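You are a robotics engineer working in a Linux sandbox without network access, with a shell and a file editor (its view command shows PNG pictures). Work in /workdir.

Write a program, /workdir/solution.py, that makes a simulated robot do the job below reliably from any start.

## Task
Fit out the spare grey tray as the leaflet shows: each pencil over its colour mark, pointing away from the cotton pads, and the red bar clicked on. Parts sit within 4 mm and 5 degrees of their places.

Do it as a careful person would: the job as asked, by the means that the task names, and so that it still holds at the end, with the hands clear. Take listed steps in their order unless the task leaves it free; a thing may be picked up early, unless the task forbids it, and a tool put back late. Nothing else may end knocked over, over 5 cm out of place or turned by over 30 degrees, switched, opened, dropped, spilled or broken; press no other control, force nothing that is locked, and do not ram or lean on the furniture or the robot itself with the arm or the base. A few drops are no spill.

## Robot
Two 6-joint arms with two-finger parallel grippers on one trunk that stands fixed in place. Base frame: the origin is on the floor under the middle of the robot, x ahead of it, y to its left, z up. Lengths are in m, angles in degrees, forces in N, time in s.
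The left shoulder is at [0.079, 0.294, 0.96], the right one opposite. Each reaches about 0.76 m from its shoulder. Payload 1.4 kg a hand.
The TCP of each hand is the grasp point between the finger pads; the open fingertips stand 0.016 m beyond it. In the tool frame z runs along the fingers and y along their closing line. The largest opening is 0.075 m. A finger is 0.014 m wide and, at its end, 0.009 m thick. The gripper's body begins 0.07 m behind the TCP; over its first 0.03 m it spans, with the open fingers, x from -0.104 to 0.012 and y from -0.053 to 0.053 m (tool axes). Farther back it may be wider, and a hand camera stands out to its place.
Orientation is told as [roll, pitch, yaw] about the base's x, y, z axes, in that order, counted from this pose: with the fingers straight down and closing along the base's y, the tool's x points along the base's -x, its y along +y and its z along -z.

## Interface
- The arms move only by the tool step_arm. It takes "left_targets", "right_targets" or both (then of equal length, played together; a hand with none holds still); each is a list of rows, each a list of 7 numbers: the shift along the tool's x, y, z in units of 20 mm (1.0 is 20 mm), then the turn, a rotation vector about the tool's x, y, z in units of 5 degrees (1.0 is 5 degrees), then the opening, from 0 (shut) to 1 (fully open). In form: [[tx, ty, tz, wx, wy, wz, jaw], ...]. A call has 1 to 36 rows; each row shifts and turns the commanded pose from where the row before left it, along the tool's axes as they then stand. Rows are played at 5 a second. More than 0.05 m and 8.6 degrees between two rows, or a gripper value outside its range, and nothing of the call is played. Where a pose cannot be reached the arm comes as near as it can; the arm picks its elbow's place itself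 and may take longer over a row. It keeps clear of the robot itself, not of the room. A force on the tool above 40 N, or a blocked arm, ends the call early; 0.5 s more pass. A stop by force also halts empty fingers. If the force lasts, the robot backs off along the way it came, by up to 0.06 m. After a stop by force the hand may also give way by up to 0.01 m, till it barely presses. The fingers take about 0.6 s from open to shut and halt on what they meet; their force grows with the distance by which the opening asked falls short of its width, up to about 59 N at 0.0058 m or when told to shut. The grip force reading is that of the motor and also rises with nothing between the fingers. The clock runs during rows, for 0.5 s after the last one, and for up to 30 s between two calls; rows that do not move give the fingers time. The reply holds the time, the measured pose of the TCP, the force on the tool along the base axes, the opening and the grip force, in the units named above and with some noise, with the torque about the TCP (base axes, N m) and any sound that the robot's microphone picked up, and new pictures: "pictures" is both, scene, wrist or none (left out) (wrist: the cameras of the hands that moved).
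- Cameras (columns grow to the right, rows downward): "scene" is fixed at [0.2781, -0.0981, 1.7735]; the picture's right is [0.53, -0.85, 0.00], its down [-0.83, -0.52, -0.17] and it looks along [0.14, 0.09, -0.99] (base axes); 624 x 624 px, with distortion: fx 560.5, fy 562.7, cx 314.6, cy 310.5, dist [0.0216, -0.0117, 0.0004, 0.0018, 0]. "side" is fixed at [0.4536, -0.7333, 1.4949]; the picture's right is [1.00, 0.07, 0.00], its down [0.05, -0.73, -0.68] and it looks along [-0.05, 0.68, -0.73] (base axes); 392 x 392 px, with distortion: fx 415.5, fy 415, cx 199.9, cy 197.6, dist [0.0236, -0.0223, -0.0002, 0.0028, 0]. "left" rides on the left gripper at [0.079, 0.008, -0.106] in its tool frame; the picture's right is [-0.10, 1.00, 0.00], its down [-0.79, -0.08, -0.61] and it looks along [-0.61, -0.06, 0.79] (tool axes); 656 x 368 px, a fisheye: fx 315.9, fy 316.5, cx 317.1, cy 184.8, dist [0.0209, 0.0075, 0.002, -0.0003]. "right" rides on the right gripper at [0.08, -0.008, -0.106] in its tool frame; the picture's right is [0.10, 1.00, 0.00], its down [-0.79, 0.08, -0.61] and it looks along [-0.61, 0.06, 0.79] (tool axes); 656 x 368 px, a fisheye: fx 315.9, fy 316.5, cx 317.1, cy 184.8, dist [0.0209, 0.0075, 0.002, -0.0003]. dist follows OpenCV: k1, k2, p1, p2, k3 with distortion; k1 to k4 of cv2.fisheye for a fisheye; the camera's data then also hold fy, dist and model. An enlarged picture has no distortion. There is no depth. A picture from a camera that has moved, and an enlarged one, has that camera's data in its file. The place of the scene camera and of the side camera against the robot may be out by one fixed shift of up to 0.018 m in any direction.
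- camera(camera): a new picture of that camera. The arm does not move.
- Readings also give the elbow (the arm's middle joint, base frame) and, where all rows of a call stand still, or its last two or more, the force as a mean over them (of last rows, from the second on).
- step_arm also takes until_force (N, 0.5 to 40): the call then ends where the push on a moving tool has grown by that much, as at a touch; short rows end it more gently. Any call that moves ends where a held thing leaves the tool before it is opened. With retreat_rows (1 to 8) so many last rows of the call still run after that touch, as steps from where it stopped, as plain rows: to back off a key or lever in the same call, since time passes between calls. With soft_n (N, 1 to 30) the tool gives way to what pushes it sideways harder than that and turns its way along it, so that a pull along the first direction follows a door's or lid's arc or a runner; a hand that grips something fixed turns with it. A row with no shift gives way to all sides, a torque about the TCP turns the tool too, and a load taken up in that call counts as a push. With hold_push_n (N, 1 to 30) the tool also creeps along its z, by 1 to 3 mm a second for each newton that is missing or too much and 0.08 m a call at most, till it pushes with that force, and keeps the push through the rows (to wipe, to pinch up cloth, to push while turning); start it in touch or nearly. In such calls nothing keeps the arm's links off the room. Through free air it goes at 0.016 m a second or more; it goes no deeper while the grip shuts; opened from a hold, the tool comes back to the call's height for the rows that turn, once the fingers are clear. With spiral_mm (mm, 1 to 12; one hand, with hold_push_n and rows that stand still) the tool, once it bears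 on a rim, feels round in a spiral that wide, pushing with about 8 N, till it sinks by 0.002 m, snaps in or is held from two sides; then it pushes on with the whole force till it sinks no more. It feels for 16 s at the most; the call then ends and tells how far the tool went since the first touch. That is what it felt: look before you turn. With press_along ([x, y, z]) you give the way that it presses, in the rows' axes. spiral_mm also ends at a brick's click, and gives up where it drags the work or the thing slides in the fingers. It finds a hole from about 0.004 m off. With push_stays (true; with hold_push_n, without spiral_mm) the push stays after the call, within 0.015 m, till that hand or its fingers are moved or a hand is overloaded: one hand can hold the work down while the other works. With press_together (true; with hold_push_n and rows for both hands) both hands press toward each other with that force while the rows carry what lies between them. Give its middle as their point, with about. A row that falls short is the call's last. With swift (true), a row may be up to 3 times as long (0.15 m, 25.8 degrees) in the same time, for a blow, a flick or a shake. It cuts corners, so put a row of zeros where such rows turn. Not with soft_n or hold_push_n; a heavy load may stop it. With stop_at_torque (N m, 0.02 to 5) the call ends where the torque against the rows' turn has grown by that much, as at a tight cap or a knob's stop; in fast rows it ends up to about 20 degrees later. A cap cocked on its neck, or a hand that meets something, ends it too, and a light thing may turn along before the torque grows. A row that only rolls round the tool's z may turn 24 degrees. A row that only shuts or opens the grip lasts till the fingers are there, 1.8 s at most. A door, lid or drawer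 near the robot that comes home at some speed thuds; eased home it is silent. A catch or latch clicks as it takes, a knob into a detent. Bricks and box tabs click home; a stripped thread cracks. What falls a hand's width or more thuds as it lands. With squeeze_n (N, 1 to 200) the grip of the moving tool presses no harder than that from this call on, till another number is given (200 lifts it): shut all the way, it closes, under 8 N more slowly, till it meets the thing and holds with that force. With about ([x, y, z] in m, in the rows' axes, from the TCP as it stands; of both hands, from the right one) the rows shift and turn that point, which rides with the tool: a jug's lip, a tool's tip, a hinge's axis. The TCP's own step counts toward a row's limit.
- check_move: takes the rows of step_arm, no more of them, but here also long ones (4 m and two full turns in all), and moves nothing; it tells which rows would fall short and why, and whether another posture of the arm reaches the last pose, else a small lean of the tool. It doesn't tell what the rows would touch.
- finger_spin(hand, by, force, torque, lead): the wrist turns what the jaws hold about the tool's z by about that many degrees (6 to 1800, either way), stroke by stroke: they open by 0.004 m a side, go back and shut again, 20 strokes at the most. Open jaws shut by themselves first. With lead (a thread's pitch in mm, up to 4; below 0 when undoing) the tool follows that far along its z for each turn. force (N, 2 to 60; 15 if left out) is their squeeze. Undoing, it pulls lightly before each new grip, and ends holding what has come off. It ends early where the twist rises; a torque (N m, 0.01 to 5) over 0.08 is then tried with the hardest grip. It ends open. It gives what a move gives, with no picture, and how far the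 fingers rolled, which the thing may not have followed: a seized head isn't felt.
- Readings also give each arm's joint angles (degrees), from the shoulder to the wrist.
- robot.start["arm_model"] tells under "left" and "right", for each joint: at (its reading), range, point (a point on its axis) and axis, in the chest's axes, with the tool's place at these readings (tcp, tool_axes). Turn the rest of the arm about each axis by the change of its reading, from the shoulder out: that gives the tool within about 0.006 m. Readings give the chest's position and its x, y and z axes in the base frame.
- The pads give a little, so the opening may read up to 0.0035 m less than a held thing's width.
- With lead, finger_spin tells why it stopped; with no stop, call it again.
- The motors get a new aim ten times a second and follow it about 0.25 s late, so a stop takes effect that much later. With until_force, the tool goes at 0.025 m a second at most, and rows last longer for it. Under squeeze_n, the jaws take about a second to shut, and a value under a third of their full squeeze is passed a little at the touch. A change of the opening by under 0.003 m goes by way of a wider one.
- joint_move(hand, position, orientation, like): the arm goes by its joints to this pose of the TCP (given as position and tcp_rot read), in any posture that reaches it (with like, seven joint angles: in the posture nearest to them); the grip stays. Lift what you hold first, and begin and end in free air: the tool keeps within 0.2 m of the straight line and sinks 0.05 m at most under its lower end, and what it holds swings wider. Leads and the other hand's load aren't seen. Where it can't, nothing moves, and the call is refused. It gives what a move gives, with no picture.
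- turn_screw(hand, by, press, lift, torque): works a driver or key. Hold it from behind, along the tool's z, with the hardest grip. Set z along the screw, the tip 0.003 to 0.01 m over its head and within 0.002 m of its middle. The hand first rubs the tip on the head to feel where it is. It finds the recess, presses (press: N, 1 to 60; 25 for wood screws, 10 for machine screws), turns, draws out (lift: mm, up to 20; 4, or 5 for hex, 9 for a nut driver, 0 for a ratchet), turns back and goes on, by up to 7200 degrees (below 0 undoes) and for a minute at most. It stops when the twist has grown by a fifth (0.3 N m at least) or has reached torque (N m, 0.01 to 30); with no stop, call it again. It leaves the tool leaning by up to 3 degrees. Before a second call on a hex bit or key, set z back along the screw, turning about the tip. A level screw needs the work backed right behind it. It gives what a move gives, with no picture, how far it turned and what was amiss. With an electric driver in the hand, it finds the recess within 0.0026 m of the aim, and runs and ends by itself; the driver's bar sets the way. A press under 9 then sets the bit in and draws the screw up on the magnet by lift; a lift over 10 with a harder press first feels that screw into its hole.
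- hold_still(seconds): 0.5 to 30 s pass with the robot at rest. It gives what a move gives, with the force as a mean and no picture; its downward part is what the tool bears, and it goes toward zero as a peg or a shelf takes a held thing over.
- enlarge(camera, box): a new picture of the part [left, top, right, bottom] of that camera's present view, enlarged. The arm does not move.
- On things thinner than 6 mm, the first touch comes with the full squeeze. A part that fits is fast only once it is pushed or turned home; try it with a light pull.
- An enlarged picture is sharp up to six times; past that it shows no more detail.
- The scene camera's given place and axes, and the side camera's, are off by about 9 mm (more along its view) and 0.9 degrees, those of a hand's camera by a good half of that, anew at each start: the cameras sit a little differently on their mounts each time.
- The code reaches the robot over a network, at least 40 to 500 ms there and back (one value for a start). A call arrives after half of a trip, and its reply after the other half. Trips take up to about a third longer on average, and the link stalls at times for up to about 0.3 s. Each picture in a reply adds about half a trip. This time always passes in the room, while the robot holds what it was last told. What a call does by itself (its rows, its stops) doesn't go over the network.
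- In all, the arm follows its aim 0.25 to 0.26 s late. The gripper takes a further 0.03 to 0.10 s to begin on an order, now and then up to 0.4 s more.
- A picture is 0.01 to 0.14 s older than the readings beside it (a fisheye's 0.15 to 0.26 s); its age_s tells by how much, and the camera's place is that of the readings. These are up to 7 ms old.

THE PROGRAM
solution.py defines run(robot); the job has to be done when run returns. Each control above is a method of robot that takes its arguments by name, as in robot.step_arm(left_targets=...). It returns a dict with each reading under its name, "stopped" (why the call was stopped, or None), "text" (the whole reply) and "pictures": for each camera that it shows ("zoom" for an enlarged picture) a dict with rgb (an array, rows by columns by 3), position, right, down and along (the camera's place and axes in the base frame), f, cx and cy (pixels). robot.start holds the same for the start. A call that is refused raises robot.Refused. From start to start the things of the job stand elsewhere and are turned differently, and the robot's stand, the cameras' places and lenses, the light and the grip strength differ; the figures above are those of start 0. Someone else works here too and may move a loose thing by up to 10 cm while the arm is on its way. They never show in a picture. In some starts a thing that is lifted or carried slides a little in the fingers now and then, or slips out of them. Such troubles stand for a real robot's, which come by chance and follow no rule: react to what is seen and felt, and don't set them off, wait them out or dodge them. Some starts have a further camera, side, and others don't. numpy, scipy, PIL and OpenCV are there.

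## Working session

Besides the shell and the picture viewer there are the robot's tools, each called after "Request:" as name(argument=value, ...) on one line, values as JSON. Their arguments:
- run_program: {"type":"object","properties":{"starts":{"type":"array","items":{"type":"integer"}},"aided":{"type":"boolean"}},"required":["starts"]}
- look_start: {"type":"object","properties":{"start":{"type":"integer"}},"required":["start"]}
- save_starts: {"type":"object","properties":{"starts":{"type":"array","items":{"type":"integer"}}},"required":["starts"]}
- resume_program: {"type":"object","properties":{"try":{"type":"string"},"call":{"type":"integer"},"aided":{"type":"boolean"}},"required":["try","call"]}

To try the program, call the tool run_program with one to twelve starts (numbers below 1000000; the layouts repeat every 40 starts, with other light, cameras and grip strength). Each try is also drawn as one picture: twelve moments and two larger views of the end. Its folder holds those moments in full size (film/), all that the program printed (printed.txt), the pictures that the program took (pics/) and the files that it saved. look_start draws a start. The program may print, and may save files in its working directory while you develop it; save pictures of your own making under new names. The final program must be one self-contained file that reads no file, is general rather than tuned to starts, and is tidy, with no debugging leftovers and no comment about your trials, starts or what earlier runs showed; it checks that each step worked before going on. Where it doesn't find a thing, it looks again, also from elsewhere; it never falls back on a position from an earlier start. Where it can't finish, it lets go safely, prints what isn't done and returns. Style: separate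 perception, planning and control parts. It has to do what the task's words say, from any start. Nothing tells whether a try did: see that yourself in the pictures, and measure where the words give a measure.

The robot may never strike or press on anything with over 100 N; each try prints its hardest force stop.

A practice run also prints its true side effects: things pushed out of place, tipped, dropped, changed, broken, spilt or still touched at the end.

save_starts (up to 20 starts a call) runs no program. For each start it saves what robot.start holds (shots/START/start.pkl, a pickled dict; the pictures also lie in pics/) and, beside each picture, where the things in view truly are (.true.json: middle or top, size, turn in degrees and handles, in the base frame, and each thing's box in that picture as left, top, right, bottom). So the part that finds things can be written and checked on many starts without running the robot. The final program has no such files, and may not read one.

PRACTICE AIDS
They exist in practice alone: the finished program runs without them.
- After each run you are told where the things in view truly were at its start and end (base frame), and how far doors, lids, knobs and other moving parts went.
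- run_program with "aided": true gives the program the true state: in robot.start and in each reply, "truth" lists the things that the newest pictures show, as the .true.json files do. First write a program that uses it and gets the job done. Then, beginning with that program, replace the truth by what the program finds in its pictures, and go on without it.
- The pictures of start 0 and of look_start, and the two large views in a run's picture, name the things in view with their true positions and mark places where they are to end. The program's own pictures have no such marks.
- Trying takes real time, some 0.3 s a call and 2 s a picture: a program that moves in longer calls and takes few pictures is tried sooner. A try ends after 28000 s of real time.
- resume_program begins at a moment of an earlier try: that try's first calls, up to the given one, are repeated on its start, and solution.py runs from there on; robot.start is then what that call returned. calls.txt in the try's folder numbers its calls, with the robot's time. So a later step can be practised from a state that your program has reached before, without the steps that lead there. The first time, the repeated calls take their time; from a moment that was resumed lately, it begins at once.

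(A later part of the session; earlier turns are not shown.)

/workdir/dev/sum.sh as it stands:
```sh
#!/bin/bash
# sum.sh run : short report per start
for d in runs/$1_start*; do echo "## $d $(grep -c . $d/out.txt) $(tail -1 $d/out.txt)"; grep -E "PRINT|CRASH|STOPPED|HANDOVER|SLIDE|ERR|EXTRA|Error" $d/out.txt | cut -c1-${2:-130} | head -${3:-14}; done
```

```bash
cd /workdir && dev/sum.sh 020 120 16
```

```text
## runs/020_start1 417 [416 888] END r1095
[119 264] PRINT second pencil rest: it does not sit in its place
[191 419]   ERR (0, -4.0)
[289 621]   ERR (0, 4.5)
[360 755] PRINT pink eraser: it does not sit in its place
[399 852]   ERR (0, 2.5)
[403 859] EXTRA [('heard', 'snap')]
[416 888] PRINT The tray is fitted out.
## runs/020_start10 158 [184 416] END r556
[80 189] PRINT first pencil rest: it does not show in the hand
[99 230] PRINT first pencil rest: it does not show in the hand
[117 269] PRINT first pencil rest: it does not show in the hand
[135 310] PRINT first pencil rest: it does not show in the hand
[154 350] PRINT first pencil rest: it does not show in the hand
[172 390] PRINT first pencil rest: it does not show in the hand
[172 390] PRINT Given up at: first pencil rest
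[184 416] PRINT Not done: first pencil rest, second pencil rest, pink pencil, purple pencil, blue pencil, turquoise penc
## runs/020_start2 147 [157 615] END r956
[90 258] STOPPED stopped in row 2 (left hand): the held thing left the tool; the commanded pose is now the measured one
[90 258] EXTRA [('stopped in row 2 (left hand)', 'the held thing left the tool; the commanded pose is now the measured o
[91 258] STOPPED stopped (left hand): the held thing left the tool; the commanded pose is now the measured one
[91 258] EXTRA [('stopped (left hand)', 'the held thing left the tool; the commanded pose is now the measured one')]
[91 258] PRINT second pencil rest: the left arm was stopped: stopped in row 2 (left hand): the held thing left the tool;
[103 318] STOPPED stopped in row 3 (left hand): the held thing left the tool; the commanded pose is now the measured one
[103 318] EXTRA [('stopped in row 3 (left hand)', 'the held thing left the tool; the commanded pose is now the measured 
[104 319] PRINT second pencil rest: the left arm was stopped: stopped in row 3 (left hand): the held thing left the tool
[125 412] PRINT second pencil rest: the fingers have not shut on it
[136 480] PRINT second pencil rest: the fingers have not shut on it
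[148 563] STOPPED stopped in row 2 (left hand): the held thing left the tool; the commanded pose is now the measured one
[148 563] EXTRA [('stopped in row 2 (left hand)', 'the held thing left the tool; the commanded pose is now the measured 
[149 564] PRINT second pencil rest: the left arm was stopped: stopped in row 2 (left hand): the held thing left the tool
[155 590] PRINT second pencil rest: no hand can take it where it lies
[155 590] PRINT Given up at: second pencil rest
[157 615] PRINT Not done: second pencil rest, pink pencil, purple pencil, blue pencil, turquoise pencil, green pencil, y
## runs/020_start3 414 [419 959] END r1154
[84 211] EXTRA [('left hand out of reach, approached as far as the arm can', "row 12 (row 12: the arm would meet the rob
[85 212] PRINT second pencil rest: the left arm was stopped: out of reach
[167 401]   ERR (0, -4.0)
[264 614]   ERR (0, 4.5)
[376 854] EXTRA [('left hand out of reach, approached as far as the arm can', "row 10 (row 10: the arm would meet the ro
[376 854] PRINT red bar: it found no way there; nothing moved
[399 912]   ERR (0, 2.5)
[403 918] EXTRA [('heard', 'snap')]
[419 959] PRINT The tray is fitted out.
## runs/020_start5 466 [478 1192] END r1360
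[91 257]   HANDOVER (3.1 3.0 109.1 37.4 13.6 38.4) r tip(-31.0 0.0 -3.7) z(0.0 0.0 -10.0) w6.0
[93 264] PRINT second pencil rest: it does not show in the hand
[113 326]   HANDOVER (50.2 94.0 98.1 30.2 52.4 110.8) l tip(31.0 -0.0 -1.3) z(-5.9 0.0 -8.1) w6.0
[119 344] PRINT second pencil rest: the other hand does not see it
[143 421]   HANDOVER (6.6 95.0 99.0 42.7 15.5 37.9) r tip(-31.0 0.0 -3.7) z(0.0 0.0 -10.0) w6.0
[177 505] PRINT second pencil rest: it does not go down its slots
[260 694]   ERR (0, -4.0)
[353 912]   ERR (0, 4.5)
[384 979] PRINT cotton pads: it does not sit in its place
[460 1149]   ERR (0, -1.5)
[463 1156] EXTRA [('heard', 'snap')]
[478 1192] PRINT The tray is fitted out.
## runs/020_start7 405 [408 1065] END r1367
[100 246] PRINT second pencil rest: it does not go down its slots
[152 411] PRINT pink pencil: it does not show in the hand
[175 482] PRINT pink pencil: it does not show in the hand
[197 558] PRINT pink pencil: it does not show in the hand
[255 710]   ERR (0, -4.0)
[350 931]   ERR (0, 4.5)
[358 944] EXTRA [('right hand out of reach, approached as far as the arm can', "row 8 (row 8: the arm would meet the rob
[359 945] PRINT red pencil: the right arm was stopped: out of reach
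[360 950] EXTRA [('right hand out of reach, approached as far as the arm can', "row 2 (row 2: the arm would meet the rob
[360 950] PRINT red pencil: it found no way there; nothing moved
[367 971] PRINT red pencil: the fingers have met something
[378 997] PRINT red pencil: the fingers have met something
[390 1024] PRINT red pencil: the fingers have not shut on it
[402 1051] PRINT red pencil: the fingers have not shut on it
[402 1051] PRINT Given up at: red pencil
[408 1065] PRINT Not done: red pencil, cotton pads, green eraser, pink eraser, red bar
## runs/020_start8 316 [331 810] END r973
[168 407]   ERR (0, -4.0)
[255 621] PRINT red pencil: it does not show in the hand
[277 676]   ERR (0, 4.5)
[285 690] EXTRA [('right hand out of reach, approached as far as the arm can', "row 2 (row 2: the arm would meet the rob
[285 690] PRINT red pencil: it found no way there; nothing moved
[293 712] PRINT red pencil: the fingers have not shut on it
[304 741] PRINT red pencil: the fingers have not shut on it
[315 769] PRINT red pencil: the fingers have not shut on it
[325 796] PRINT red pencil: the fingers have not shut on it
[325 796] PRINT Given up at: red pencil
[331 810] PRINT Not done: red pencil, cotton pads, green eraser, pink eraser, red bar
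## runs/020_start9 488 [474 1045] END r1307
[88 216] PRINT first pencil rest: it does not go down its slots
[150 355] PRINT pink pencil: the fingers have not shut on it
[204 468]   ERR (0, -4.0)
[254 585] PRINT yellow pencil: the fingers have met something
[265 607] PRINT yellow pencil: the fingers have met something
[319 726]   ERR (0, 4.5)
[423 948]   ERR (0, 2.5)
[455 998] EXTRA [('heard', 'snap')]
[474 1045] PRINT The tray is fitted out.
```

```bash
cd /workdir && wc -l src/*.py dev/*.py && cat src/00_head.py src/10_geometry.py src/20_model.py
```

```text
    12 src/00_head.py
   176 src/10_geometry.py
   167 src/20_model.py
   132 src/21_parts.py
    70 src/30_view.py
   168 src/31_fit.py
    77 src/32_locate.py
   215 src/33_find.py
   105 src/34_lookout.py
   213 src/40_kinematics.py
   344 src/45_plan.py
   196 src/50_arm.py
   372 src/60_job.py
    46 dev/ba.py
    43 dev/base0.py
     6 dev/build.py
   101 dev/dbg.py
    11 dev/err.py
    68 dev/lib.py
    70 dev/model0.py
    11 dev/ov.py
    14 dev/plib.py
    10 dev/r1.py
    20 dev/r2.py
    19 dev/r3.py
    15 dev/r4.py
    23 dev/r5.py
    19 dev/replay.py
    24 dev/rlib.py
    23 dev/t1.py
    14 dev/t10.py
     8 dev/t11.py
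    10 dev/t12.py
     2 dev/t13.py
    34 dev/t14.py
    37 dev/t15.py
    33 dev/t16.py
    15 dev/t17.py
    12 dev/t18.py
    13 dev/t19.py
    34 dev/t2.py
    10 dev/t20.py
    28 dev/t21.py
    16 dev/t22.py
    16 dev/t23.py
    18 dev/t24.py
     9 dev/t25.py
    12 dev/t26.py
    10 dev/t27.py
     6 dev/t28.py
     7 dev/t29.py
    11 dev/t3.py
    25 dev/t30.py
    12 dev/t31.py
    19 dev/t32.py
    42 dev/t33.py
    12 dev/t34.py
    32 dev/t4.py
    19 dev/t5.py
    13 dev/t6.py
    24 dev/t7.py
    40 dev/t8.py
    11 dev/t9.py
     7 dev/tl.py
    12 dev/tray.py
    19 dev/x1.py
    25 dev/x2.py
    28 dev/x3.py
    31 dev/x4.py
    19 dev/x5.py
    20 dev/x6.py
    15 dev/x7.py
    20 dev/x8.py
    28 dev/xb.py
    22 dev/xc.py
  3620 total
import copy
import functools
import itertools
import math
from collections import namedtuple

import cv2
import numpy as np
from scipy import ndimage
from scipy.optimize import linprog
from scipy.spatial import ConvexHull
from scipy.spatial.transform import Rotation
# ======================================================================
# Geometry: rigid poses (4 x 4, millimetres) and convex solids
# ======================================================================

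X_AXIS, Y_AXIS, Z_AXIS = np.eye(3)


def unit(v):
    v = np.asarray(v, float)
    return v / (np.linalg.norm(v, axis=-1, keepdims=True) + 1e-12)


def pose(rotation=None, position=(0, 0, 0)):
    result = np.eye(4)
    if rotation is not None:
        result[:3, :3] = rotation
    result[:3, 3] = position
    return result


def shift(x=0.0, y=0.0, z=0.0):
    return pose(None, (x, y, z))


def rotation_of(vector):
    return cv2.Rodrigues(np.array(vector, float))[0]


def vector_of(rotation):
    return Rotation.from_matrix(rotation[:3, :3]).as_rotvec()


def turn(axis, degrees):
    return pose(rotation_of(np.asarray(axis) * math.radians(degrees)))


def pivot(point, axis, degrees):
    return shift(*point) @ turn(axis, degrees) @ shift(*-np.asarray(point))


def inverse(t):
    return pose(t[:3, :3].T, -t[:3, :3].T @ t[:3, 3])


def carry(t, points):
    return np.asarray(points, float) @ t[:3, :3].T + t[:3, 3]


def nudge(step):
    """The pose of a small motion: a shift (mm), then a rotation vector (degrees)."""
    return pose(rotation_of(np.radians(step[3:])), step[:3])


def step_of(t):
    return np.r_[t[:3, 3], np.degrees(vector_of(t))]


def adjoint(t):
    """Turns small motions in the frame that `t` places into small motions in the outer frame."""
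    rotation = t[:3, :3]
    lever = np.cross(t[:3, 3], rotation.T).T * math.radians(1)
    return np.block([[rotation, lever], [np.zeros((3, 3)), rotation]])


def gap(a, b):
    """Distance (mm) and angle (degrees) between two poses."""
    step = step_of(inverse(a) @ b)
    return np.linalg.norm(step[:3]), np.linalg.norm(step[3:])


def blend(a, b, share):
    rotation = a[:3, :3] @ rotation_of(vector_of(a[:3, :3].T @ b[:3, :3]) * share)
    return pose(rotation, a[:3, 3] + (b[:3, 3] - a[:3, 3]) * share)


def between(a, b, distance, angle):
    """Poses from after `a` up to `b`, in even steps no longer than a distance and an angle."""
    count = int(max(np.divide(gap(a, b), (distance, angle)))) + 1
    return [blend(a, b, (k + 1) / count) for k in range(count)]


def heading(direction):
    return math.degrees(math.atan2(direction[1], direction[0]))


def wrap(degrees, period=360.0):
    return (degrees + period / 2) % period - period / 2


def levelled(t):
    """A pose like `t` whose x is level and whose roll about it is a whole quarter turn."""
    line = shift(*t[:3, 3]) @ turn(Z_AXIS, heading(t[:3, 0]))
    return min((line @ turn(X_AXIS, roll) for roll in (0, 90, -90, 180)), key=lambda p: gap(p, t)[1])


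class Solid:
    """A convex body of one material. With `sharp` off, its edges are not used in fits."""

    def __init__(self, corners, material, sharp=True):
        corners = np.asarray(corners, float)
        hull = ConvexHull(corners)
        _, first, face = np.unique(np.round(hull.equations, 4) + 0.0, axis=0,
                                   return_index=True, return_inverse=True)
        face = face.ravel()
        edges = {}
        for i, (simplex, beside) in enumerate(zip(hull.simplices, hull.neighbors)):
            for k in range(3):
                if sharp and face[i] != face[beside[k]]:
                    edges[tuple(sorted(np.delete(simplex, k)))] = face[i], face[beside[k]]
        self.material = material
        self.corners = corners[hull.vertices]
        self.planes = hull.equations[first]
        self.middles = np.array([corners[hull.simplices[face == k]].mean((0, 1)) for k in range(len(first))])
        self.edges = corners[np.array(list(edges), int).reshape(-1, 2)]
        self.sides = np.array(list(edges.values()), int).reshape(-1, 2)

    def at(self, t):
        other = copy.copy(self)
        other.corners, other.middles, other.edges = (carry(t, p) for p in (self.corners, self.middles, self.edges))
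        other.planes = self.planes @ inverse(t)
        return other


def box(x, y, z, material, sharp=True):
    return Solid(list(itertools.product(x, y, z)), material, sharp)


def prism(outline, axis, span, material, sharp=True):
    """An outline, given in the two other coordinates, drawn out along an axis."""
    return Solid([np.insert(np.array(p, float), axis, s) for p in outline for s in span],
                 material, sharp)


def placed(solids, t):
    return [s.at(t) for s in solids]


def wire(solids, spacing):
    """Points along the edges of solids."""
    points = [np.linspace(a, b, int(np.linalg.norm(b - a) / spacing) + 2) for s in solids for a, b in s.edges]
    return np.unique(np.vstack(points).round(3), axis=0)


def cast(solids, origin, directions):
    """For each ray: the index of the first solid hit (-1: none), its range and its normal."""
    count = len(directions)
    index, ranges, normals = np.full(count, -1), np.full(count, np.inf), np.zeros((count, 3))
    origin = np.asarray(origin, float)
    for i, solid in enumerate(solids):
        middle = (solid.corners.min(0) + solid.corners.max(0)) / 2
        radius2 = ((solid.corners - middle) ** 2).sum(1).max()
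        offset = middle - origin
        near = np.flatnonzero(offset @ offset - (directions @ offset) ** 2 <= radius2)
        if not len(near):
            continue
        rate = solid.planes[:, :3] @ directions[near].T
        rate[np.abs(rate) < 1e-9] = 1e-9
        reach = -(solid.planes[:, :3] @ origin + solid.planes[:, 3])[:, None] / rate
        entries = np.where(rate < 0, reach, -np.inf)
        entry, leave = entries.max(0), np.where(rate > 0, reach, np.inf).min(0)
        hit = (entry < leave) & (entry > 0) & (entry < ranges[near])
        rays = near[hit]
        index[rays], ranges[rays] = i, entry[hit]
        normals[rays] = solid.planes[entries[:, hit].argmax(0), :3]
    return index, ranges, normals


def clearance(solids, points):
    """How far each point lies outside the nearest solid (a lower bound; negative inside)."""
    result = np.full(len(points), np.inf)
    low, high = points.min(0) - 40, points.max(0) + 40
    for solid in solids:
        if (solid.corners.min(0) < high).all() and (solid.corners.max(0) > low).all():
            result = np.minimum(result, (solid.planes[:, :3] @ points.T
                                         + solid.planes[:, 3:]).max(0))
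    return result
# ======================================================================
# Models: the board, the tray, the parts and the hand
#
# The board's frame has its origin on the board under the tray's middle, x across the tray
# (from the red mark to the pink one), y along it (from the marks to the pads) and z up.
# A part's frame has its origin in the part's middle, x along it and z up as it is to sit.
# ======================================================================

UNKNOWN = "unknown"
COLOURS = ("red", "orange", "yellow", "green", "turquoise", "blue", "purple", "pink")
TONES = {name: np.log(np.array(rgb) + 8.0) for name, rgb in {
    "wood": (165, 140, 95), "table": (163, 157, 136), "backdrop": (150, 140, 115),
    "floor": (101, 91, 74), "wall": (100, 93, 79), "rim": (127, 122, 109), "rail": (130, 100, 65),
    "red": (188, 54, 49), "orange": (230, 114, 38), "yellow": (235, 197, 40),
    "green": (78, 161, 59), "turquoise": (49, 163, 145), "blue": (54, 79, 157),
    "purple": (124, 66, 128), "pink": (240, 145, 160), "cedar": (228, 165, 110),
    "divider": (212, 202, 172), "rest": (54, 51, 44), "bar": (172, 60, 47),
    "pads": (220, 210, 181), "pink eraser": (220, 129, 112), "green eraser": (120, 165, 111),
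    "band": (205, 155, 80), "finger": (65, 61, 52)}.items()}
SIDE_SHADE = 0.5
GROUNDS = ("wood", "table", "floor")
CREASED = ("rail", "wall", "divider", "pink eraser", "green eraser")

BOARD_HEIGHT = 748.0
BOARD_X, BOARD_Y, TABLE_Z = (-85, 255), (-305, 375), -8.0
WORK_X, WORK_Y = (-115, 340), (-410, 480)
FLOOR_Z, RIM_Z = 4.1, 30.0
TRAY_HALF = (67.0, 151.0)
PITCH = 15.5
DIVIDER_Y, REST_Y, BAR_Y, PENCIL_Y = 38.5, (-5.0, -105.0), -55.0, -58.0
RACK_X, RACK_Y, RACK_Z = -48.0 + 38.0 * np.arange(8), 275.0, 18.8
DIVIDER_STAND = (175.0, 120.0)
PENCIL_RADIUS = 3.55
FINGERTIP, FULL_OPENING = 16.0, 75.0


def rod(axis, span, centre, radii, material, sides=12, sharp=True):
    angles = np.arange(sides) * 2 * np.pi / sides
    return Solid([np.insert(np.array(centre) + r * np.array([math.cos(a), math.sin(a)]), axis, s)
                  for a in angles for s, r in zip(span, radii)], material, sharp)


def notched(span, notches, depth, heights, width, material):
    """A rail along x with V notches in its top."""
    low, high = heights
    solids = [box(span, width, (low, high - depth), material)]
    for a, b in zip([None] + list(notches), list(notches) + [None]):
        left = [(span[0], high - depth), (span[0], high)] if a is None else [(a, high - depth), (a + depth, high)]
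        right = [(span[1], high - depth), (span[1], high)] if b is None else [(b, high - depth), (b - depth, high)]
        solids.append(prism(left + right, 1, width, material))
    return solids


def mark_x(colour):
    return (COLOURS.index(colour) - 3.5) * PITCH


def board_solids():
    solids = [box(BOARD_X, BOARD_Y, (TABLE_Z, 0), "wood"),
              box((-105, 345), (-400, 600), (-40, TABLE_Z), "table", False)]
    for s in (-1, 1):
        for t in (-1, 1):
            solids.append(box((s * 71, s * 77), (t * 135, t * 161), (0, 7), "rail"))
            solids.append(box((s * 51, s * 77), (t * 155, t * 161), (0, 7), "rail"))
        for y, half in ((-10, 3.4), (55, 3.4), (DIVIDER_STAND[1], 1.9)):
            solids.append(box((145, 205), (y + s * half, y + s * (half + 4)), (0, 5.5), "rail"))
    for y in (RACK_Y - 45, RACK_Y + 45):
        solids += notched((-65, 235), RACK_X, 7, (0, 20.8), (y - 4, y + 4), "rail")
    return solids


def tray_solids():
    wx, wy = TRAY_HALF
    solids = [box((-wx, wx), (-wy, wy), (0, FLOOR_Z), "floor", False)]
    for colour in COLOURS:
        x = (mark_x(colour) - 4, mark_x(colour) + 4)
        solids.append(box(x, (-146, -122), (FLOOR_Z, FLOOR_Z + 0.1), colour))
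        solids.append(box(x, (-wy, -wy + 0.3), (5, 27), colour))
    for s in (-1, 1):
        solids.append(box((s * wx, s * (wx + 2.1)), (-149, 149), (0, 28.5), "wall"))
        solids.append(box((-65, 65), (s * wy, s * (wy + 2)), (0, 28.5), "wall"))
        solids.append(rod(1, (-149, 149), (s * 68.65, 28.9), (1.3, 1.3), "rim"))
        solids.append(rod(0, (-65, 65), (s * 152.6, 28.9), (1.3, 1.3), "rim"))
        for t in (-1, 1):
            solids.append(box((s * 65, s * 70.3), (t * 149, t * 154.3), (0, 30.3), UNKNOWN, False))
            solids.append(box((s * 69, s * 73), (BAR_Y + t * 7.7, BAR_Y + t * 10.7), (16, 30), UNKNOWN, False))
        for y, half, top in ((DIVIDER_Y, 5, 28), (REST_Y[0], 6.4, 20), (REST_Y[1], 6.4, 20)):
            solids.append(box((s * 62, s * wx), (y - half, y + half), (0, top), UNKNOWN, False))
    ribs = [((x - 1.5, x + 1.5), (52, 142)) for x in (-2.5, 1.9, 53.1)]
    ribs += [((-60, -10), (y - 1.5, y + 1.5)) for y in (61, 91.7, 105.3, 135.7)]
    return solids + [box(x, y, (0, 10), UNKNOWN, False) for x, y in ribs]


def surroundings():
    """What the hand must keep clear of besides: the table top and the leaning leaflet."""
    return [box((-400, 700), (-700, 900), (-60, TABLE_Z), "table", False),
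            prism([(345, TABLE_Z), (520, 327), (600, 327), (600, TABLE_Z)], 1, (-450, 420), UNKNOWN, False)]


def chest_solids():
    """The plate that carries the arms, in the base frame."""
    return [box((-200, 160), (-430, 430), (900, 919), UNKNOWN, False)]


def block(size, material):
    return [box(*((-s / 2, s / 2) for s in size), material)]


def pads_solids():
    return block((95.2, 43.2, 24.4), "pads") + block((2.5, 44, 25), "band")


def pencil_solids(colour):
    r = PENCIL_RADIUS
    return [rod(0, (-87.5, 69), (0, 0), (r, r), colour, 16),
            rod(0, (69, 81), (0, 0), (r, 1.6), "cedar", 8),
            rod(0, (81, 87.3), (0, 0), (1.6, 0.3), colour, 8)]


def rest_solids():
    return notched((-66.3, 66.3), [mark_x(c) for c in COLOURS], 6.9, (-8.8, 8.8), (-3, 3), "rest")


def bar_solids():
    solids = [box((-73.5, 73.5), (-7, 7), (-3.1, -0.6), "bar"),
              box((-24, 24), (-4, 4), (-0.6, 11.4), "bar"),
              box((-58.7, 58.7), (-5, 5), (-9.3, -3.1), "bar")]
    return solids + [prism([(s * 73.5, -3.1), (s * 70.6, -3.1), (s * 70.6, -9.5), (s * 72.5, -11.4),
                            (s * 73.5, -11.4)], 1, (-7, 7), "bar") for s in (-1, 1)]


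def finger_solids(opening, material="finger"):
    """The two fingers in the tool's frame."""
    sections = [(FINGERTIP, 6.5, -6.5, 0.1, 2.95, 2.95), (-11.1, 6.4, -28.5, 0.78, 7.9, 4.0),
                (-50.0, 7.0, -65.7, 4.2, 24.0, 10.0)]
    return [Solid([(x, side * (opening / 2 + y), z) for z, front, back, inner, outer, rear in pair
                   for x, y in ((front, inner), (back, inner), (front, outer), (back, rear))], material)
            for side in (-1, 1) for pair in (sections[:2], sections[1:])]


def hand_solids(opening):
    """The room that a hand takes up, in the tool's frame: its fingers, and all the rest."""
    sections = [(FINGERTIP, -7, 9.0), (-11, -28.5, 9.5), (-50, -66, 24)]
    fingers = [Solid([(x, side * (opening / 2 + y), z) for z, back, thickness in pair
                      for x in (back, 7) for y in (0, thickness)], UNKNOWN)
               for side in (-1, 1) for pair in (sections[:2], sections[1:])]
    body = [box((-75, 10), (-opening / 2 - 24, opening / 2 + 24), (-70, -50), UNKNOWN),
            box((-104, 12), (-53, 53), (-100, -70), UNKNOWN), box((-85, 0), (-40, 40), (-250, -100), UNKNOWN),
            box((0, 70), (-14, 14), (-130, -104), UNKNOWN), box((64, 96), (-24, 24), (-126, -92), UNKNOWN)]
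    return fingers, body


@functools.lru_cache(maxsize=None)
def hand_points(opening):
    """Points on the fingers and on the rest of a hand, for an opening in whole millimetres."""
    fingers, body = hand_solids(opening)
    return np.vstack([wire(fingers[::2], 3.5), wire(fingers[1::2], 10)]), wire(body, 18)


def hand_mask(opening):
    """What of the hand may hide things from its camera, with a margin."""
    solids = [box((-104, 16), (-opening / 2 - 30, opening / 2 + 30), (-75, -49), UNKNOWN, False),
              box((-104, 16), (-56, 56), (-130, -62), UNKNOWN, False)]
    for finger in finger_solids(opening):
        grown = finger.corners[:, None] + 0.8 * np.array(list(itertools.product((-1, 1), repeat=3)))
        solids.append(Solid(grown.reshape(-1, 3), UNKNOWN, False))
    return solids
```

```bash
cd /workdir && cat src/21_parts.py src/30_view.py
```

```text
class Part:
    """A thing to fit: its shape, its place in the tray, and where it is believed to be.

    `rolls` are the turns about its long axis in which it can lie, `twins` the turns that leave it
    looking the same, and `bite` how far below its top the fingertips take it. It is `seated` while
    notches or slots hold it true. It has no `pose` while it is held or lost.
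    """

    TOLERANCE = np.array([3.3, 4.0])

    def __init__(self, name, kind, material, solids, goal, rolls, twins, bite):
        self.name, self.kind, self.material, self.solids = name, kind, material, solids
        self.goal, self.rolls, self.twins, self.bite = goal, rolls, twins, bite
        self.points = wire(solids, 4.0)
        self.half = np.abs(self.points).max(0)
        self.pose, self.seated, self.fitted = None, False, False

    def lies(self):
        """The ways in which it can lie along a given line."""
        ends = (0, 180) if self.kind == "pencil" else (0,)
        return [turn(Z_AXIS, end) @ turn(X_AXIS, roll) for end in ends for roll in self.rolls]

    def upright(self, t):
        """The same pose, named so that the part's z points as far up as it can."""
        if self.kind == "pencil":
            return t @ turn(X_AXIS, math.degrees(math.atan2(-t[2, 1], t[2, 2])))
        return max((t @ twin for twin in self.twins), key=lambda p: round(p[2, 2], 3))

    def sits(self, t, leniency=1.0):
        """Tells whether a pose is near enough to the part's place."""
        return t is not None and any(np.all(gap(self.goal, self.upright(t) @ twin) < leniency * self.TOLERANCE)
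                                     for twin in self.twins)

    def seen_at(self, t):
        """Takes note of the pose that the part shows in at its place, or that it does not (None)."""
        self.fitted = self.sits(t)
        self.seated = self.fitted and self.kind != "block"
        self.pose = None if t is None else self.upright(t)
        if self.seated:
            self.pose = self.goal @ shift(self.slide(t) if self.kind == "pencil" else 0.0)

    def only_slid(self):
        """Tells whether a pencil lies in its notches, but nearer than need be to one end of the tray."""
        if self.kind != "pencil" or self.pose is None:
            return False
        slide = self.slide(self.pose)
        return 2.4 < abs(slide) < 10 and self.sits(self.pose @ shift(-slide))

    def slide(self, t):
        """How far a pose lies from the part's place, along the part."""
        return carry(inverse(self.goal), t[:3, 3])[0]


def parts_in_order():
    """The parts in the order of the leaflet's steps."""
    reversible = [np.eye(4), turn(Z_AXIS, 180)]
    even = reversible + [turn(X_AXIS, 180), turn(Y_AXIS, 180)]
    any_roll = (0, 90, -90, 180)
    parts = [Part("divider", "wall", "divider", block((132.6, 3, 26), "divider"),
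                  shift(0, DIVIDER_Y, FLOOR_Z + 13), (0, 90), even, 12.0)]
    parts += [Part(name + " pencil rest", "wall", "rest", rest_solids(), shift(0, y, FLOOR_Z + 8.8),
                   any_roll, reversible, 12.5) for name, y in zip(("first", "second"), REST_Y)]
    parts += [Part(colour + " pencil", "pencil", colour, pencil_solids(colour),
                   shift(mark_x(colour), PENCIL_Y, 19.7) @ turn(Z_AXIS, -90), (0,), [np.eye(4)], 7.3)
              for colour in reversed(COLOURS)]
    parts.append(Part("cotton pads", "block", "pads", pads_solids(),
                      shift(27.5, 97, FLOOR_Z + 12.5) @ turn(Z_AXIS, 90), (0, 90), even, 14.0))
    parts += [Part(name, "block", name, block((55.6, 23.6, 14.8), name), shift(-35, y, FLOOR_Z + 7.5),
                   (0, 90), even, 7.5) for name, y in (("green eraser", 76.5), ("pink eraser", 120.5))]
    parts.append(Part("red bar", "bar", "bar", bar_solids(), shift(0, BAR_Y, 33.1), any_roll, reversible, 8.0))
    return parts


class World:
    """The board with all that is known to lie on it or beside it."""

    def __init__(self):
        self.board, self.tray, self.parts = board_solids(), tray_solids(), parts_in_order()

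    def shapes(self, wanted):
        """The solids of the wanted ones among the parts that lie at a known place."""
        return [s for p in self.parts if p.pose is not None and wanted(p) for s in placed(p.solids, p.pose)]

    def solids(self, without=None):
        return self.board + self.tray + self.shapes(lambda part: part is not without)

    def obstacles(self, without=None):
        """What a hand has to keep clear of. The fingertips may just touch the ground."""
        return [s.at(shift(z=-2.5)) if s.material in GROUNDS else s for s in self.solids(without) + surroundings()]

    def resting(self, part, level):
        """The pose in which a part, let down from a level pose, comes to lie on what is under it."""
        along, across = level[:3, 0], np.cross(Z_AXIS, level[:3, 0])
        width = np.abs(across @ level[:3, :3]) @ part.half
        u, v = (a.ravel() for a in np.meshgrid(np.linspace(-1, 1, 61) * (part.half[0] - 0.7),
                                               np.array([-1, 0, 1]) * max(width - 1.2, 0.3)))
        offsets = u[:, None] * along + v[:, None] * across
        over = turn(along, 180)
        belly = height_at(placed(part.solids, over @ pose(level[:3, :3])), carry(over, offsets))
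        solids, points = self.solids(part), level[:3, 3] + offsets
        leeway = (-0.7, 0.7) if part.kind == "pencil" else (-2, -1, 0, 1, 2)
        ground = np.min([height_at(solids, points + side * across) for side in leeway], 0)
        needed = (np.maximum(ground, TABLE_Z) + belly).clip(-100)
        answer = linprog([1, 1, 1, 0.3 * width, 0.3 * width], -np.column_stack([np.ones_like(u), u, -u, v, -v]),
                         -needed, bounds=[(None, None)] + [(0, 0.5)] * 4).x
        pitch, roll = np.arctan([answer[1] - answer[2], answer[3] - answer[4]])
        rotation = rotation_of(along * roll * (width > 10) - across * pitch)
        return pose(rotation @ level[:3, :3], [*level[:2, 3], answer[0]])

    def lying(self, part, level):
        """Where a part lies near a level pose, and how unsure that is (in the part's frame)."""
        guess = self.resting(part, level)
        covariance = lying_spread(guess, 4, 0.9, 1.3, 3)
        for x, y in ((5, 0), (-5, 0), (0, 4), (0, -4)):
            other = self.resting(part, shift(*(x * level[:3, 0] + y * np.cross(Z_AXIS, level[:3, 0]))) @ level)
            other[:2, 3] = guess[:2, 3]
            step = step_of(inverse(guess) @ other)
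            covariance += np.outer(step, step) / 4
        return guess, covariance


def lying_spread(t, level, height, tilt, yaw):
    """The covariance, in its own frame, of a part that lies at pose `t`."""
    axes = np.kron(np.eye(2), t[:3, :3].T)
    return axes @ np.diag(np.array([level, level, height, tilt, tilt, yaw]) ** 2) @ axes.T


def height_at(solids, points):
    """The height of the topmost solid over each point; minus infinity where there is none."""
    eye = np.r_[points[:, :2].mean(0), 1e6]
    rays = unit(points * [1, 1, 0] - eye)
    return eye[2] + cast(solids, eye, rays)[1] * rays[:, 2]
# ======================================================================
# Perception: pictures and the fit of models to their edges
# ======================================================================

PIXEL_ORIGIN = 0.5
EDGE_NOISE = 0.6


class View:
    """One picture, its lens and its camera's pose: as read (`given`) and as found (`pose`)."""

    def __init__(self, picture):
        axes = np.column_stack([picture["right"], picture["down"], picture["along"]])
        u, _, vt = np.linalg.svd(axes)
        self.given = pose(u @ vt, np.array(picture["position"]) * 1000)
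        self.pose = self.given
        self.rgb = np.asarray(picture["rgb"])
        self.tone = np.log(self.rgb.astype(np.float32) + 8)
        self.size = np.array(self.rgb.shape[1::-1])
        self.focal = np.array([picture["f"], picture.get("fy", picture["f"])], float)
        self.centre = np.array([picture["cx"], picture["cy"]], float) - PIXEL_ORIGIN
        self.dist = np.array(picture.get("dist", [0] * 5), float)
        self.fisheye = picture.get("model") == "fisheye"

    def lens(self, points):
        """Pixels of points that are given in the camera's frame."""
        x, y, z = np.moveaxis(points, -1, 0)
        k = self.dist
        if self.fisheye:
            r = np.hypot(x, y) + 1e-9
            a = np.arctan2(r, z)
            a2 = np.minimum(a * a, 2.5)
            scale = a * (1 + a2 * (k[0] + a2 * (k[1] + a2 * (k[2] + a2 * k[3])))) / r
            u, v = x * scale, y * scale
        else:
            z = np.maximum(z, 1e-3)
            x, y = x / z, y / z
            r2 = np.minimum(x * x + y * y, 1.5)
            scale = 1 + r2 * (k[0] + r2 * (k[1] + r2 * k[4]))
            u = x * scale + 2 * k[2] * x * y + k[3] * (r2 + 2 * x * x)
            v = y * scale + 2 * k[3] * x * y + k[2] * (r2 + 2 * y * y)
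        return np.stack([u, v], -1) * self.focal + self.centre

    def project(self, points):
        return self.lens(carry(inverse(self.pose), points))

    def rays(self, pixels):
        """Directions, in the frame of `pose`, in which pixels look."""
        flat = (pixels - self.centre) / self.focal
        for _ in range(4):
            if self.fisheye:
                a = np.linalg.norm(flat, axis=-1, keepdims=True)
                ray = np.concatenate([unit(flat) * np.sin(a), np.cos(a)], -1)
            else:
                ray = np.concatenate([flat, np.ones_like(flat[..., :1])], -1)
            flat = flat + 0.97 * (pixels - self.lens(ray)) / self.focal
        return unit(ray) @ self.pose[:3, :3].T

    def shows(self, pixels, margin=2):
        inside = ((pixels >= margin) & (pixels <= self.size - 1 - margin)).all(-1)
        if self.fisheye:
            inside &= np.linalg.norm((pixels - self.centre) / self.focal, axis=-1) < 1.06
        return inside

    def sample(self, pixels):
        """Log colours at a grid or a list of pixels."""
        grid = np.float32(pixels if pixels.ndim == 3 else pixels[None])
        tones = cv2.remap(self.tone, grid[..., 0], grid[..., 1], cv2.INTER_LINEAR,
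                          borderMode=cv2.BORDER_REPLICATE)
        return tones.reshape(pixels.shape[:-1] + (3,))
```

```bash
cd /workdir && cat src/31_fit.py src/32_locate.py
```

```text
def tone_of(materials, normals):
    """The expected log colour of faces, up to the picture's own brightness and cast."""
    return np.array([TONES[m] for m in materials]) - SIDE_SHADE * (1 - normals[:, 2:].clip(0, 1))


def shade_split(tones):
    """Log colours as two hue values and a brightness that counts for less."""
    r, g, b = np.moveaxis(tones, -1, 0)
    return np.stack([(r - g) * 0.7, (r + g - 2 * b) * 0.41, (r + g + b) * 0.2], -1)


class Outline:
    """Points on those edges of a body at which a view should show a change of colour or shade."""

    def __init__(self, view, solids, body_pose, scenery, spacing=6.0):
        body = placed(solids, body_pose)
        eye = view.pose[:3, 3]
        points, tangents, inward, owners = self._edge_points(view, body, eye, spacing)
        pixels = view.project(points)
        along = unit(view.project(points + 0.2 * tangents) - pixels)
        normals = along[:, ::-1] * [1, -1]
        normals *= -np.sign(((view.project(points + 0.2 * inward) - pixels) * normals).sum(1))[:, None]

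        everything = body + list(scenery)
        names = np.array([s.material for s in everything] + [UNKNOWN])
        probes = pixels + np.array([-0.5, -1.6, 0.6, 2.0])[:, None, None] * normals
        index, ranges, faces = cast(everything, eye, view.rays(probes.reshape(-1, 2)))
        seen, ranges, faces = names[index].reshape(4, -1), ranges.reshape(4, -1), faces.reshape(4, -1, 3)
        own = np.linalg.norm(points - eye, axis=1)
        slack = 1.0 + 6 * own / view.focal[0]
        keep = ((seen[0] == names[owners]) & (seen[1] == seen[0]) & (seen[2] == seen[3])
                & (seen[0] != UNKNOWN) & (seen[2] != UNKNOWN)
                & ((seen[2] != seen[0]) | np.isin(seen[0], CREASED))
                & (np.abs(ranges[0] - own) < 3 * slack) & (ranges[2] > own - slack))
        contrast = np.zeros((len(points), 3))
        if keep.any():
            contrast[keep] = shade_split(tone_of(seen[3][keep], faces[3][keep])
                                         - tone_of(seen[1][keep], faces[1][keep]))
        keep &= np.linalg.norm(contrast, axis=1) > 0.11
        self.view, self.normals, self.contrast = view, normals[keep], contrast[keep]
        self.tolerance = 1.0 + 0.25 * view.focal[0] / own[keep]
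        self.points, self.materials = carry(inverse(body_pose), points[keep]), seen[0][keep]
        self.faint = (seen[2] == seen[0])[keep]

    @staticmethod
    def _edge_points(view, body, eye, spacing):
        """Evenly spaced points on outlines and creases, their tangents, and the way into a face."""
        rows = []
        for i, solid in enumerate(body):
            if len(solid.edges):
                facing = solid.planes[:, :3] @ eye + solid.planes[:, 3] > 0
                front = facing[solid.sides]
                light = solid.planes[solid.sides, 2].clip(0, 1)
                creases = front.all(1) & (np.ptp(light, axis=1) > 0.5)
                useful = (front.sum(1) == 1) | creases
                lit = solid.sides[np.arange(len(front)), (front * (1 + light)).argmax(1)]
                rows.append((solid.edges[useful], solid.middles[lit[useful]], np.full(useful.sum(), i)))
        edges, middles, owners = map(np.concatenate, zip(*rows))
        shares = np.linspace(0, 1, 13)
        spans = edges[:, 1] - edges[:, 0]
        track = view.project(edges[:, :1] + shares[:, None] * spans[:, None])
        run = np.linalg.norm(np.diff(track, axis=1), axis=2).clip(1e-6, 400)
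        run = np.cumsum(np.pad(run, ((0, 0), (1, 0))), axis=1)
        which, places = [np.zeros(0, int)], [np.zeros(0)]
        for k in np.flatnonzero((run[:, -1] > 3) & view.shows(track, -60).any(1)):
            count = max(1, int(run[k, -1] / spacing))
            places.append(np.interp((np.arange(count) + 0.5) / count * run[k, -1], run[k], shares))
            which.append(np.full(count, k))
        which, places = np.concatenate(which), np.concatenate(places)
        points = edges[which, 0] + places[:, None] * spans[which]
        inside = view.shows(view.project(points), 4)
        points, which = points[inside], which[inside]
        return points, unit(spans[which]), unit(middles[which] - points), owners[which]

    def search(self, pixels, reach):
        """Offsets along the normals to the edges that look as expected, and which were found."""
        steps = np.arange(-math.ceil(reach) - 3, math.ceil(reach) + 3.1, 0.5)
        along = self.normals[:, ::-1] * [1, -1]
        line = pixels[:, None] + steps[None, :, None] * self.normals[:, None]
        tones = sum(self.view.sample(line + k * along[:, None]) for k in (-1.2, 0, 1.2)) / 3
        before = (tones[:, 1:-11] + tones[:, 2:-10] + tones[:, 3:-9]) / 3
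        after = (tones[:, 11:-1] + tones[:, 10:-2] + tones[:, 9:-3]) / 3
        change = shade_split(after - before)
        size = np.linalg.norm(self.contrast, axis=1)[:, None]
        match = (change * self.contrast[:, None]).sum(2) / size
        stray = np.sqrt(np.maximum((change ** 2).sum(2) - match ** 2, 0))
        score = (np.minimum(match, size + 0.1 * match) - 0.25 * (match - 1.8 * size).clip(0, 2 * size)
                 - 0.5 * stray) / size
        rows = np.arange(len(pixels))
        best = (score * (1 - 0.3 * (steps[6:-6] / (reach + 1)) ** 2)).argmax(1)
        colours = np.exp(tones)
        direction = unit(np.exp(after[rows, best]) - np.exp(before[rows, best]))
        slope = ((colours[:, 2:] - colours[:, :-2]) * direction[:, None]).sum(2)
        window = best[:, None] + 5 + np.arange(-3, 4)
        peak = window[rows, slope[rows[:, None], window].argmax(1)]
        window = peak[:, None] + np.arange(-2, 3)
        weight = np.maximum(slope[rows[:, None], window] - 0.4 * slope[rows, peak][:, None], 0) + 1e-9
        offsets = (weight * steps[window + 1]).sum(1) / weight.sum(1)
        found = (score[rows, best] > np.minimum(0.22, 0.08 / size[:, 0])) & (match[rows, best] > 0.05)
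        found &= self.view.shows(pixels, 3)
        return offsets, found


class Fit:
    """A body's pose fitted to its edges in some views.

    `spread` (6 x k) holds the small motions, in the body's frame, that the guess may be out by.
    `share` is the part of the edge points that lie on an edge of the picture after the fit;
    a crease, which the light may hide, does not count against it.
    """

    def __init__(self, views, solids, guess, spread, scenery, reach):
        self.guess, self.spread, self.pose = guess, np.asarray(spread, float), guess
        self.state = np.zeros(self.spread.shape[1])
        self.information = np.eye(len(self.state))
        self.share, self.count = 0.0, 0
        drawn = None
        for limit in self._reaches(reach):
            if drawn is None or self._moved(drawn) > 1.5:
                self.outlines = [Outline(v, solids, self.pose, scenery) for v in views]
                self.outlines = [o for o in self.outlines if len(o.points)]
                drawn = self.pose
            if not self.outlines:
                return
            self._improve(limit)

    @staticmethod
    def _reaches(reach):
        while reach > 3:
            yield reach
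            reach *= 0.6
        yield from (3, 2.5)

    def _moved(self, drawn):
        return np.percentile(np.linalg.norm(self._pixels(self.pose) - self._pixels(drawn), axis=1), 90)

    def _pixels(self, t):
        return np.concatenate([o.view.project(carry(t, o.points)) for o in self.outlines])

    def _pose_at(self, state):
        return self.guess @ nudge(self.spread @ state)

    def _improve(self, reach):
        normals = np.concatenate([o.normals for o in self.outlines])
        pixels = self._pixels(self.pose)
        searches = [o.search(o.view.project(carry(self.pose, o.points)), reach) for o in self.outlines]
        offsets, found = map(np.concatenate, zip(*searches))
        slopes = np.stack([((self._pixels(self._pose_at(self.state + 0.01 * e)) - pixels)
                            * normals).sum(1) / 0.01 for e in np.eye(len(self.state))], 1)
        _, group, sizes = np.unique(np.concatenate([o.materials for o in self.outlines]),
                                    return_inverse=True, return_counts=True)
        trust = found / (1 + sizes[group] / 70) / (EDGE_NOISE + 0.15 * reach) ** 2
        step = np.zeros_like(self.state)
        for scale in np.geomspace(max(reach * 0.7, 1.0), max(reach * 0.25, 0.6), 6):
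            weights = trust / (1 + ((offsets - slopes @ step) / scale) ** 2) ** 2
            self.information = slopes.T @ (weights[:, None] * slopes) + np.eye(len(step))
            step = np.linalg.solve(self.information, slopes.T @ (weights * offsets) - self.state)
        self.state = self.state + step
        self.pose = self._pose_at(self.state)
        tolerance = np.concatenate([o.tolerance for o in self.outlines])
        self.matched = found & (np.abs(offsets - slopes @ step) < tolerance)
        missed = ~self.matched & ~np.concatenate([o.faint for o in self.outlines])
        self.count = int(self.matched.sum())
        self.share = self.count / max(self.count + missed.sum(), 1)

    @property
    def covariance(self):
        return self.spread @ np.linalg.solve(self.information, self.spread.T)
class CameraFix:
    """A camera's pose in the board's frame, from the known things that its views show.

    `guess` and `covariance` (small motions in the camera's frame) tell what is known before;
    `riders` are things that move with the camera, in its frame.
    """

    def __init__(self, views, solids, guess, covariance, riders=(), reach=8.0):
        for view in views:
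            view.pose = guess
        spread = -adjoint(guess) @ np.linalg.cholesky(covariance)
        fit = Fit(views, solids, np.eye(4), spread, placed(riders, guess), reach)
        self.pose = inverse(fit.pose) @ guess
        self.share, self.count, self.fit = fit.share, fit.count, fit
        back = np.linalg.inv(np.linalg.cholesky(covariance))
        self.information = back.T @ (fit.information - np.eye(6)) @ back
        self.surprise = np.linalg.norm(fit.state)
        for view in views:
            view.pose = self.pose


def silhouette(view, solids):
    """The pixels of a view that some solids cover."""
    columns, rows = view.size
    grid = np.stack(np.meshgrid(np.arange(0.0, columns, 4), np.arange(0.0, rows, 4)), -1)
    covered = cast(solids, view.pose[:3, 3], view.rays(grid.reshape(-1, 2)))[0] >= 0
    covered = ndimage.binary_dilation(covered.reshape(grid.shape[:2]))
    return np.kron(covered, np.ones((4, 4), bool))[:rows, :columns]


def overhead(view, frame, xs, ys, z, hidden):
    """A picture's log colours on a level grid (rows along y), and where the picture shows it."""
    grid = np.stack(np.broadcast_arrays(xs[None], ys[:, None], z), -1)
    pixels = view.project(carry(frame, grid))
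    shown = view.shows(pixels)
    columns, rows = np.int32(pixels[shown]).T
    shown[shown] = ~hidden[rows, columns]
    return view.sample(pixels), shown


def match_board(view, solids, yaws, reach, blinds=()):
    """Poses of a camera, best first, at which its picture lies best on the board's pattern.

    They are sought from the view's present pose, turned by `yaws` and shifted by up to `reach`.
    """
    cell = 4.0
    xs, ys = (np.arange(low - 12, high + 12, cell) for low, high in (BOARD_X, BOARD_Y))
    eye = np.array([0, 0, 1e5])
    grid = np.stack(np.broadcast_arrays(xs[None], ys[:, None], 0), -1).reshape(-1, 3)
    tones = np.array([TONES.get(s.material, TONES["wall"]) for s in solids])[cast(solids, eye, unit(grid - eye))[0]]
    pattern = cv2.GaussianBlur(np.float32(shade_split(tones).reshape(len(ys), len(xs), 3)), (0, 0), 0.7)
    wide_xs, wide_ys = (np.arange(v[0] - reach, v[-1] + reach, cell) for v in (xs, ys))
    hidden = silhouette(view, blinds)
    guesses = []
    for yaw in yaws:
        tones, shown = overhead(view, turn(Z_AXIS, yaw), wide_xs, wide_ys, 0, hidden)
        picture = np.float32(shade_split(tones))
        picture[~shown] = picture[shown].mean(0) if shown.any() else 0
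        scores = cv2.matchTemplate(picture, pattern, cv2.TM_CCOEFF_NORMED)
        _, score, _, (column, row) = cv2.minMaxLoc(scores)
        board = turn(Z_AXIS, yaw) @ shift(wide_xs[column] - xs[0], wide_ys[row] - ys[0])
        guesses.append((score, inverse(board) @ view.pose))
    return [guess for _, guess in sorted(guesses, key=lambda g: -g[0])[:4]]


def fit_mount(views, lens, opening):
    """A hand camera's pose on the tool, from the fingers in its views; None if they do not show."""
    scenery = [box((-3000, 3000), (-3000, 3000), (300, 310), "backdrop", False),
               box((-310, -300), (-3000, 3000), (-3000, 3000), "backdrop", False),
               box((-104, 14), (-80, 80), (-110, -54), UNKNOWN, False)]
    views = [copy.copy(view) for view in views]
    for view in views:
        view.pose = lens
    fingers, spread = finger_solids(opening), np.diag([4, 4, 4, 1, 1, 1])
    rough = max((Fit([view], fingers, np.eye(4), spread, scenery, 35) for view in views), key=lambda f: f.share)
    fit = Fit(views, fingers, rough.pose, spread, scenery, 6)
    return inverse(fit.pose) @ lens if fit.share > 0.55 else None
```

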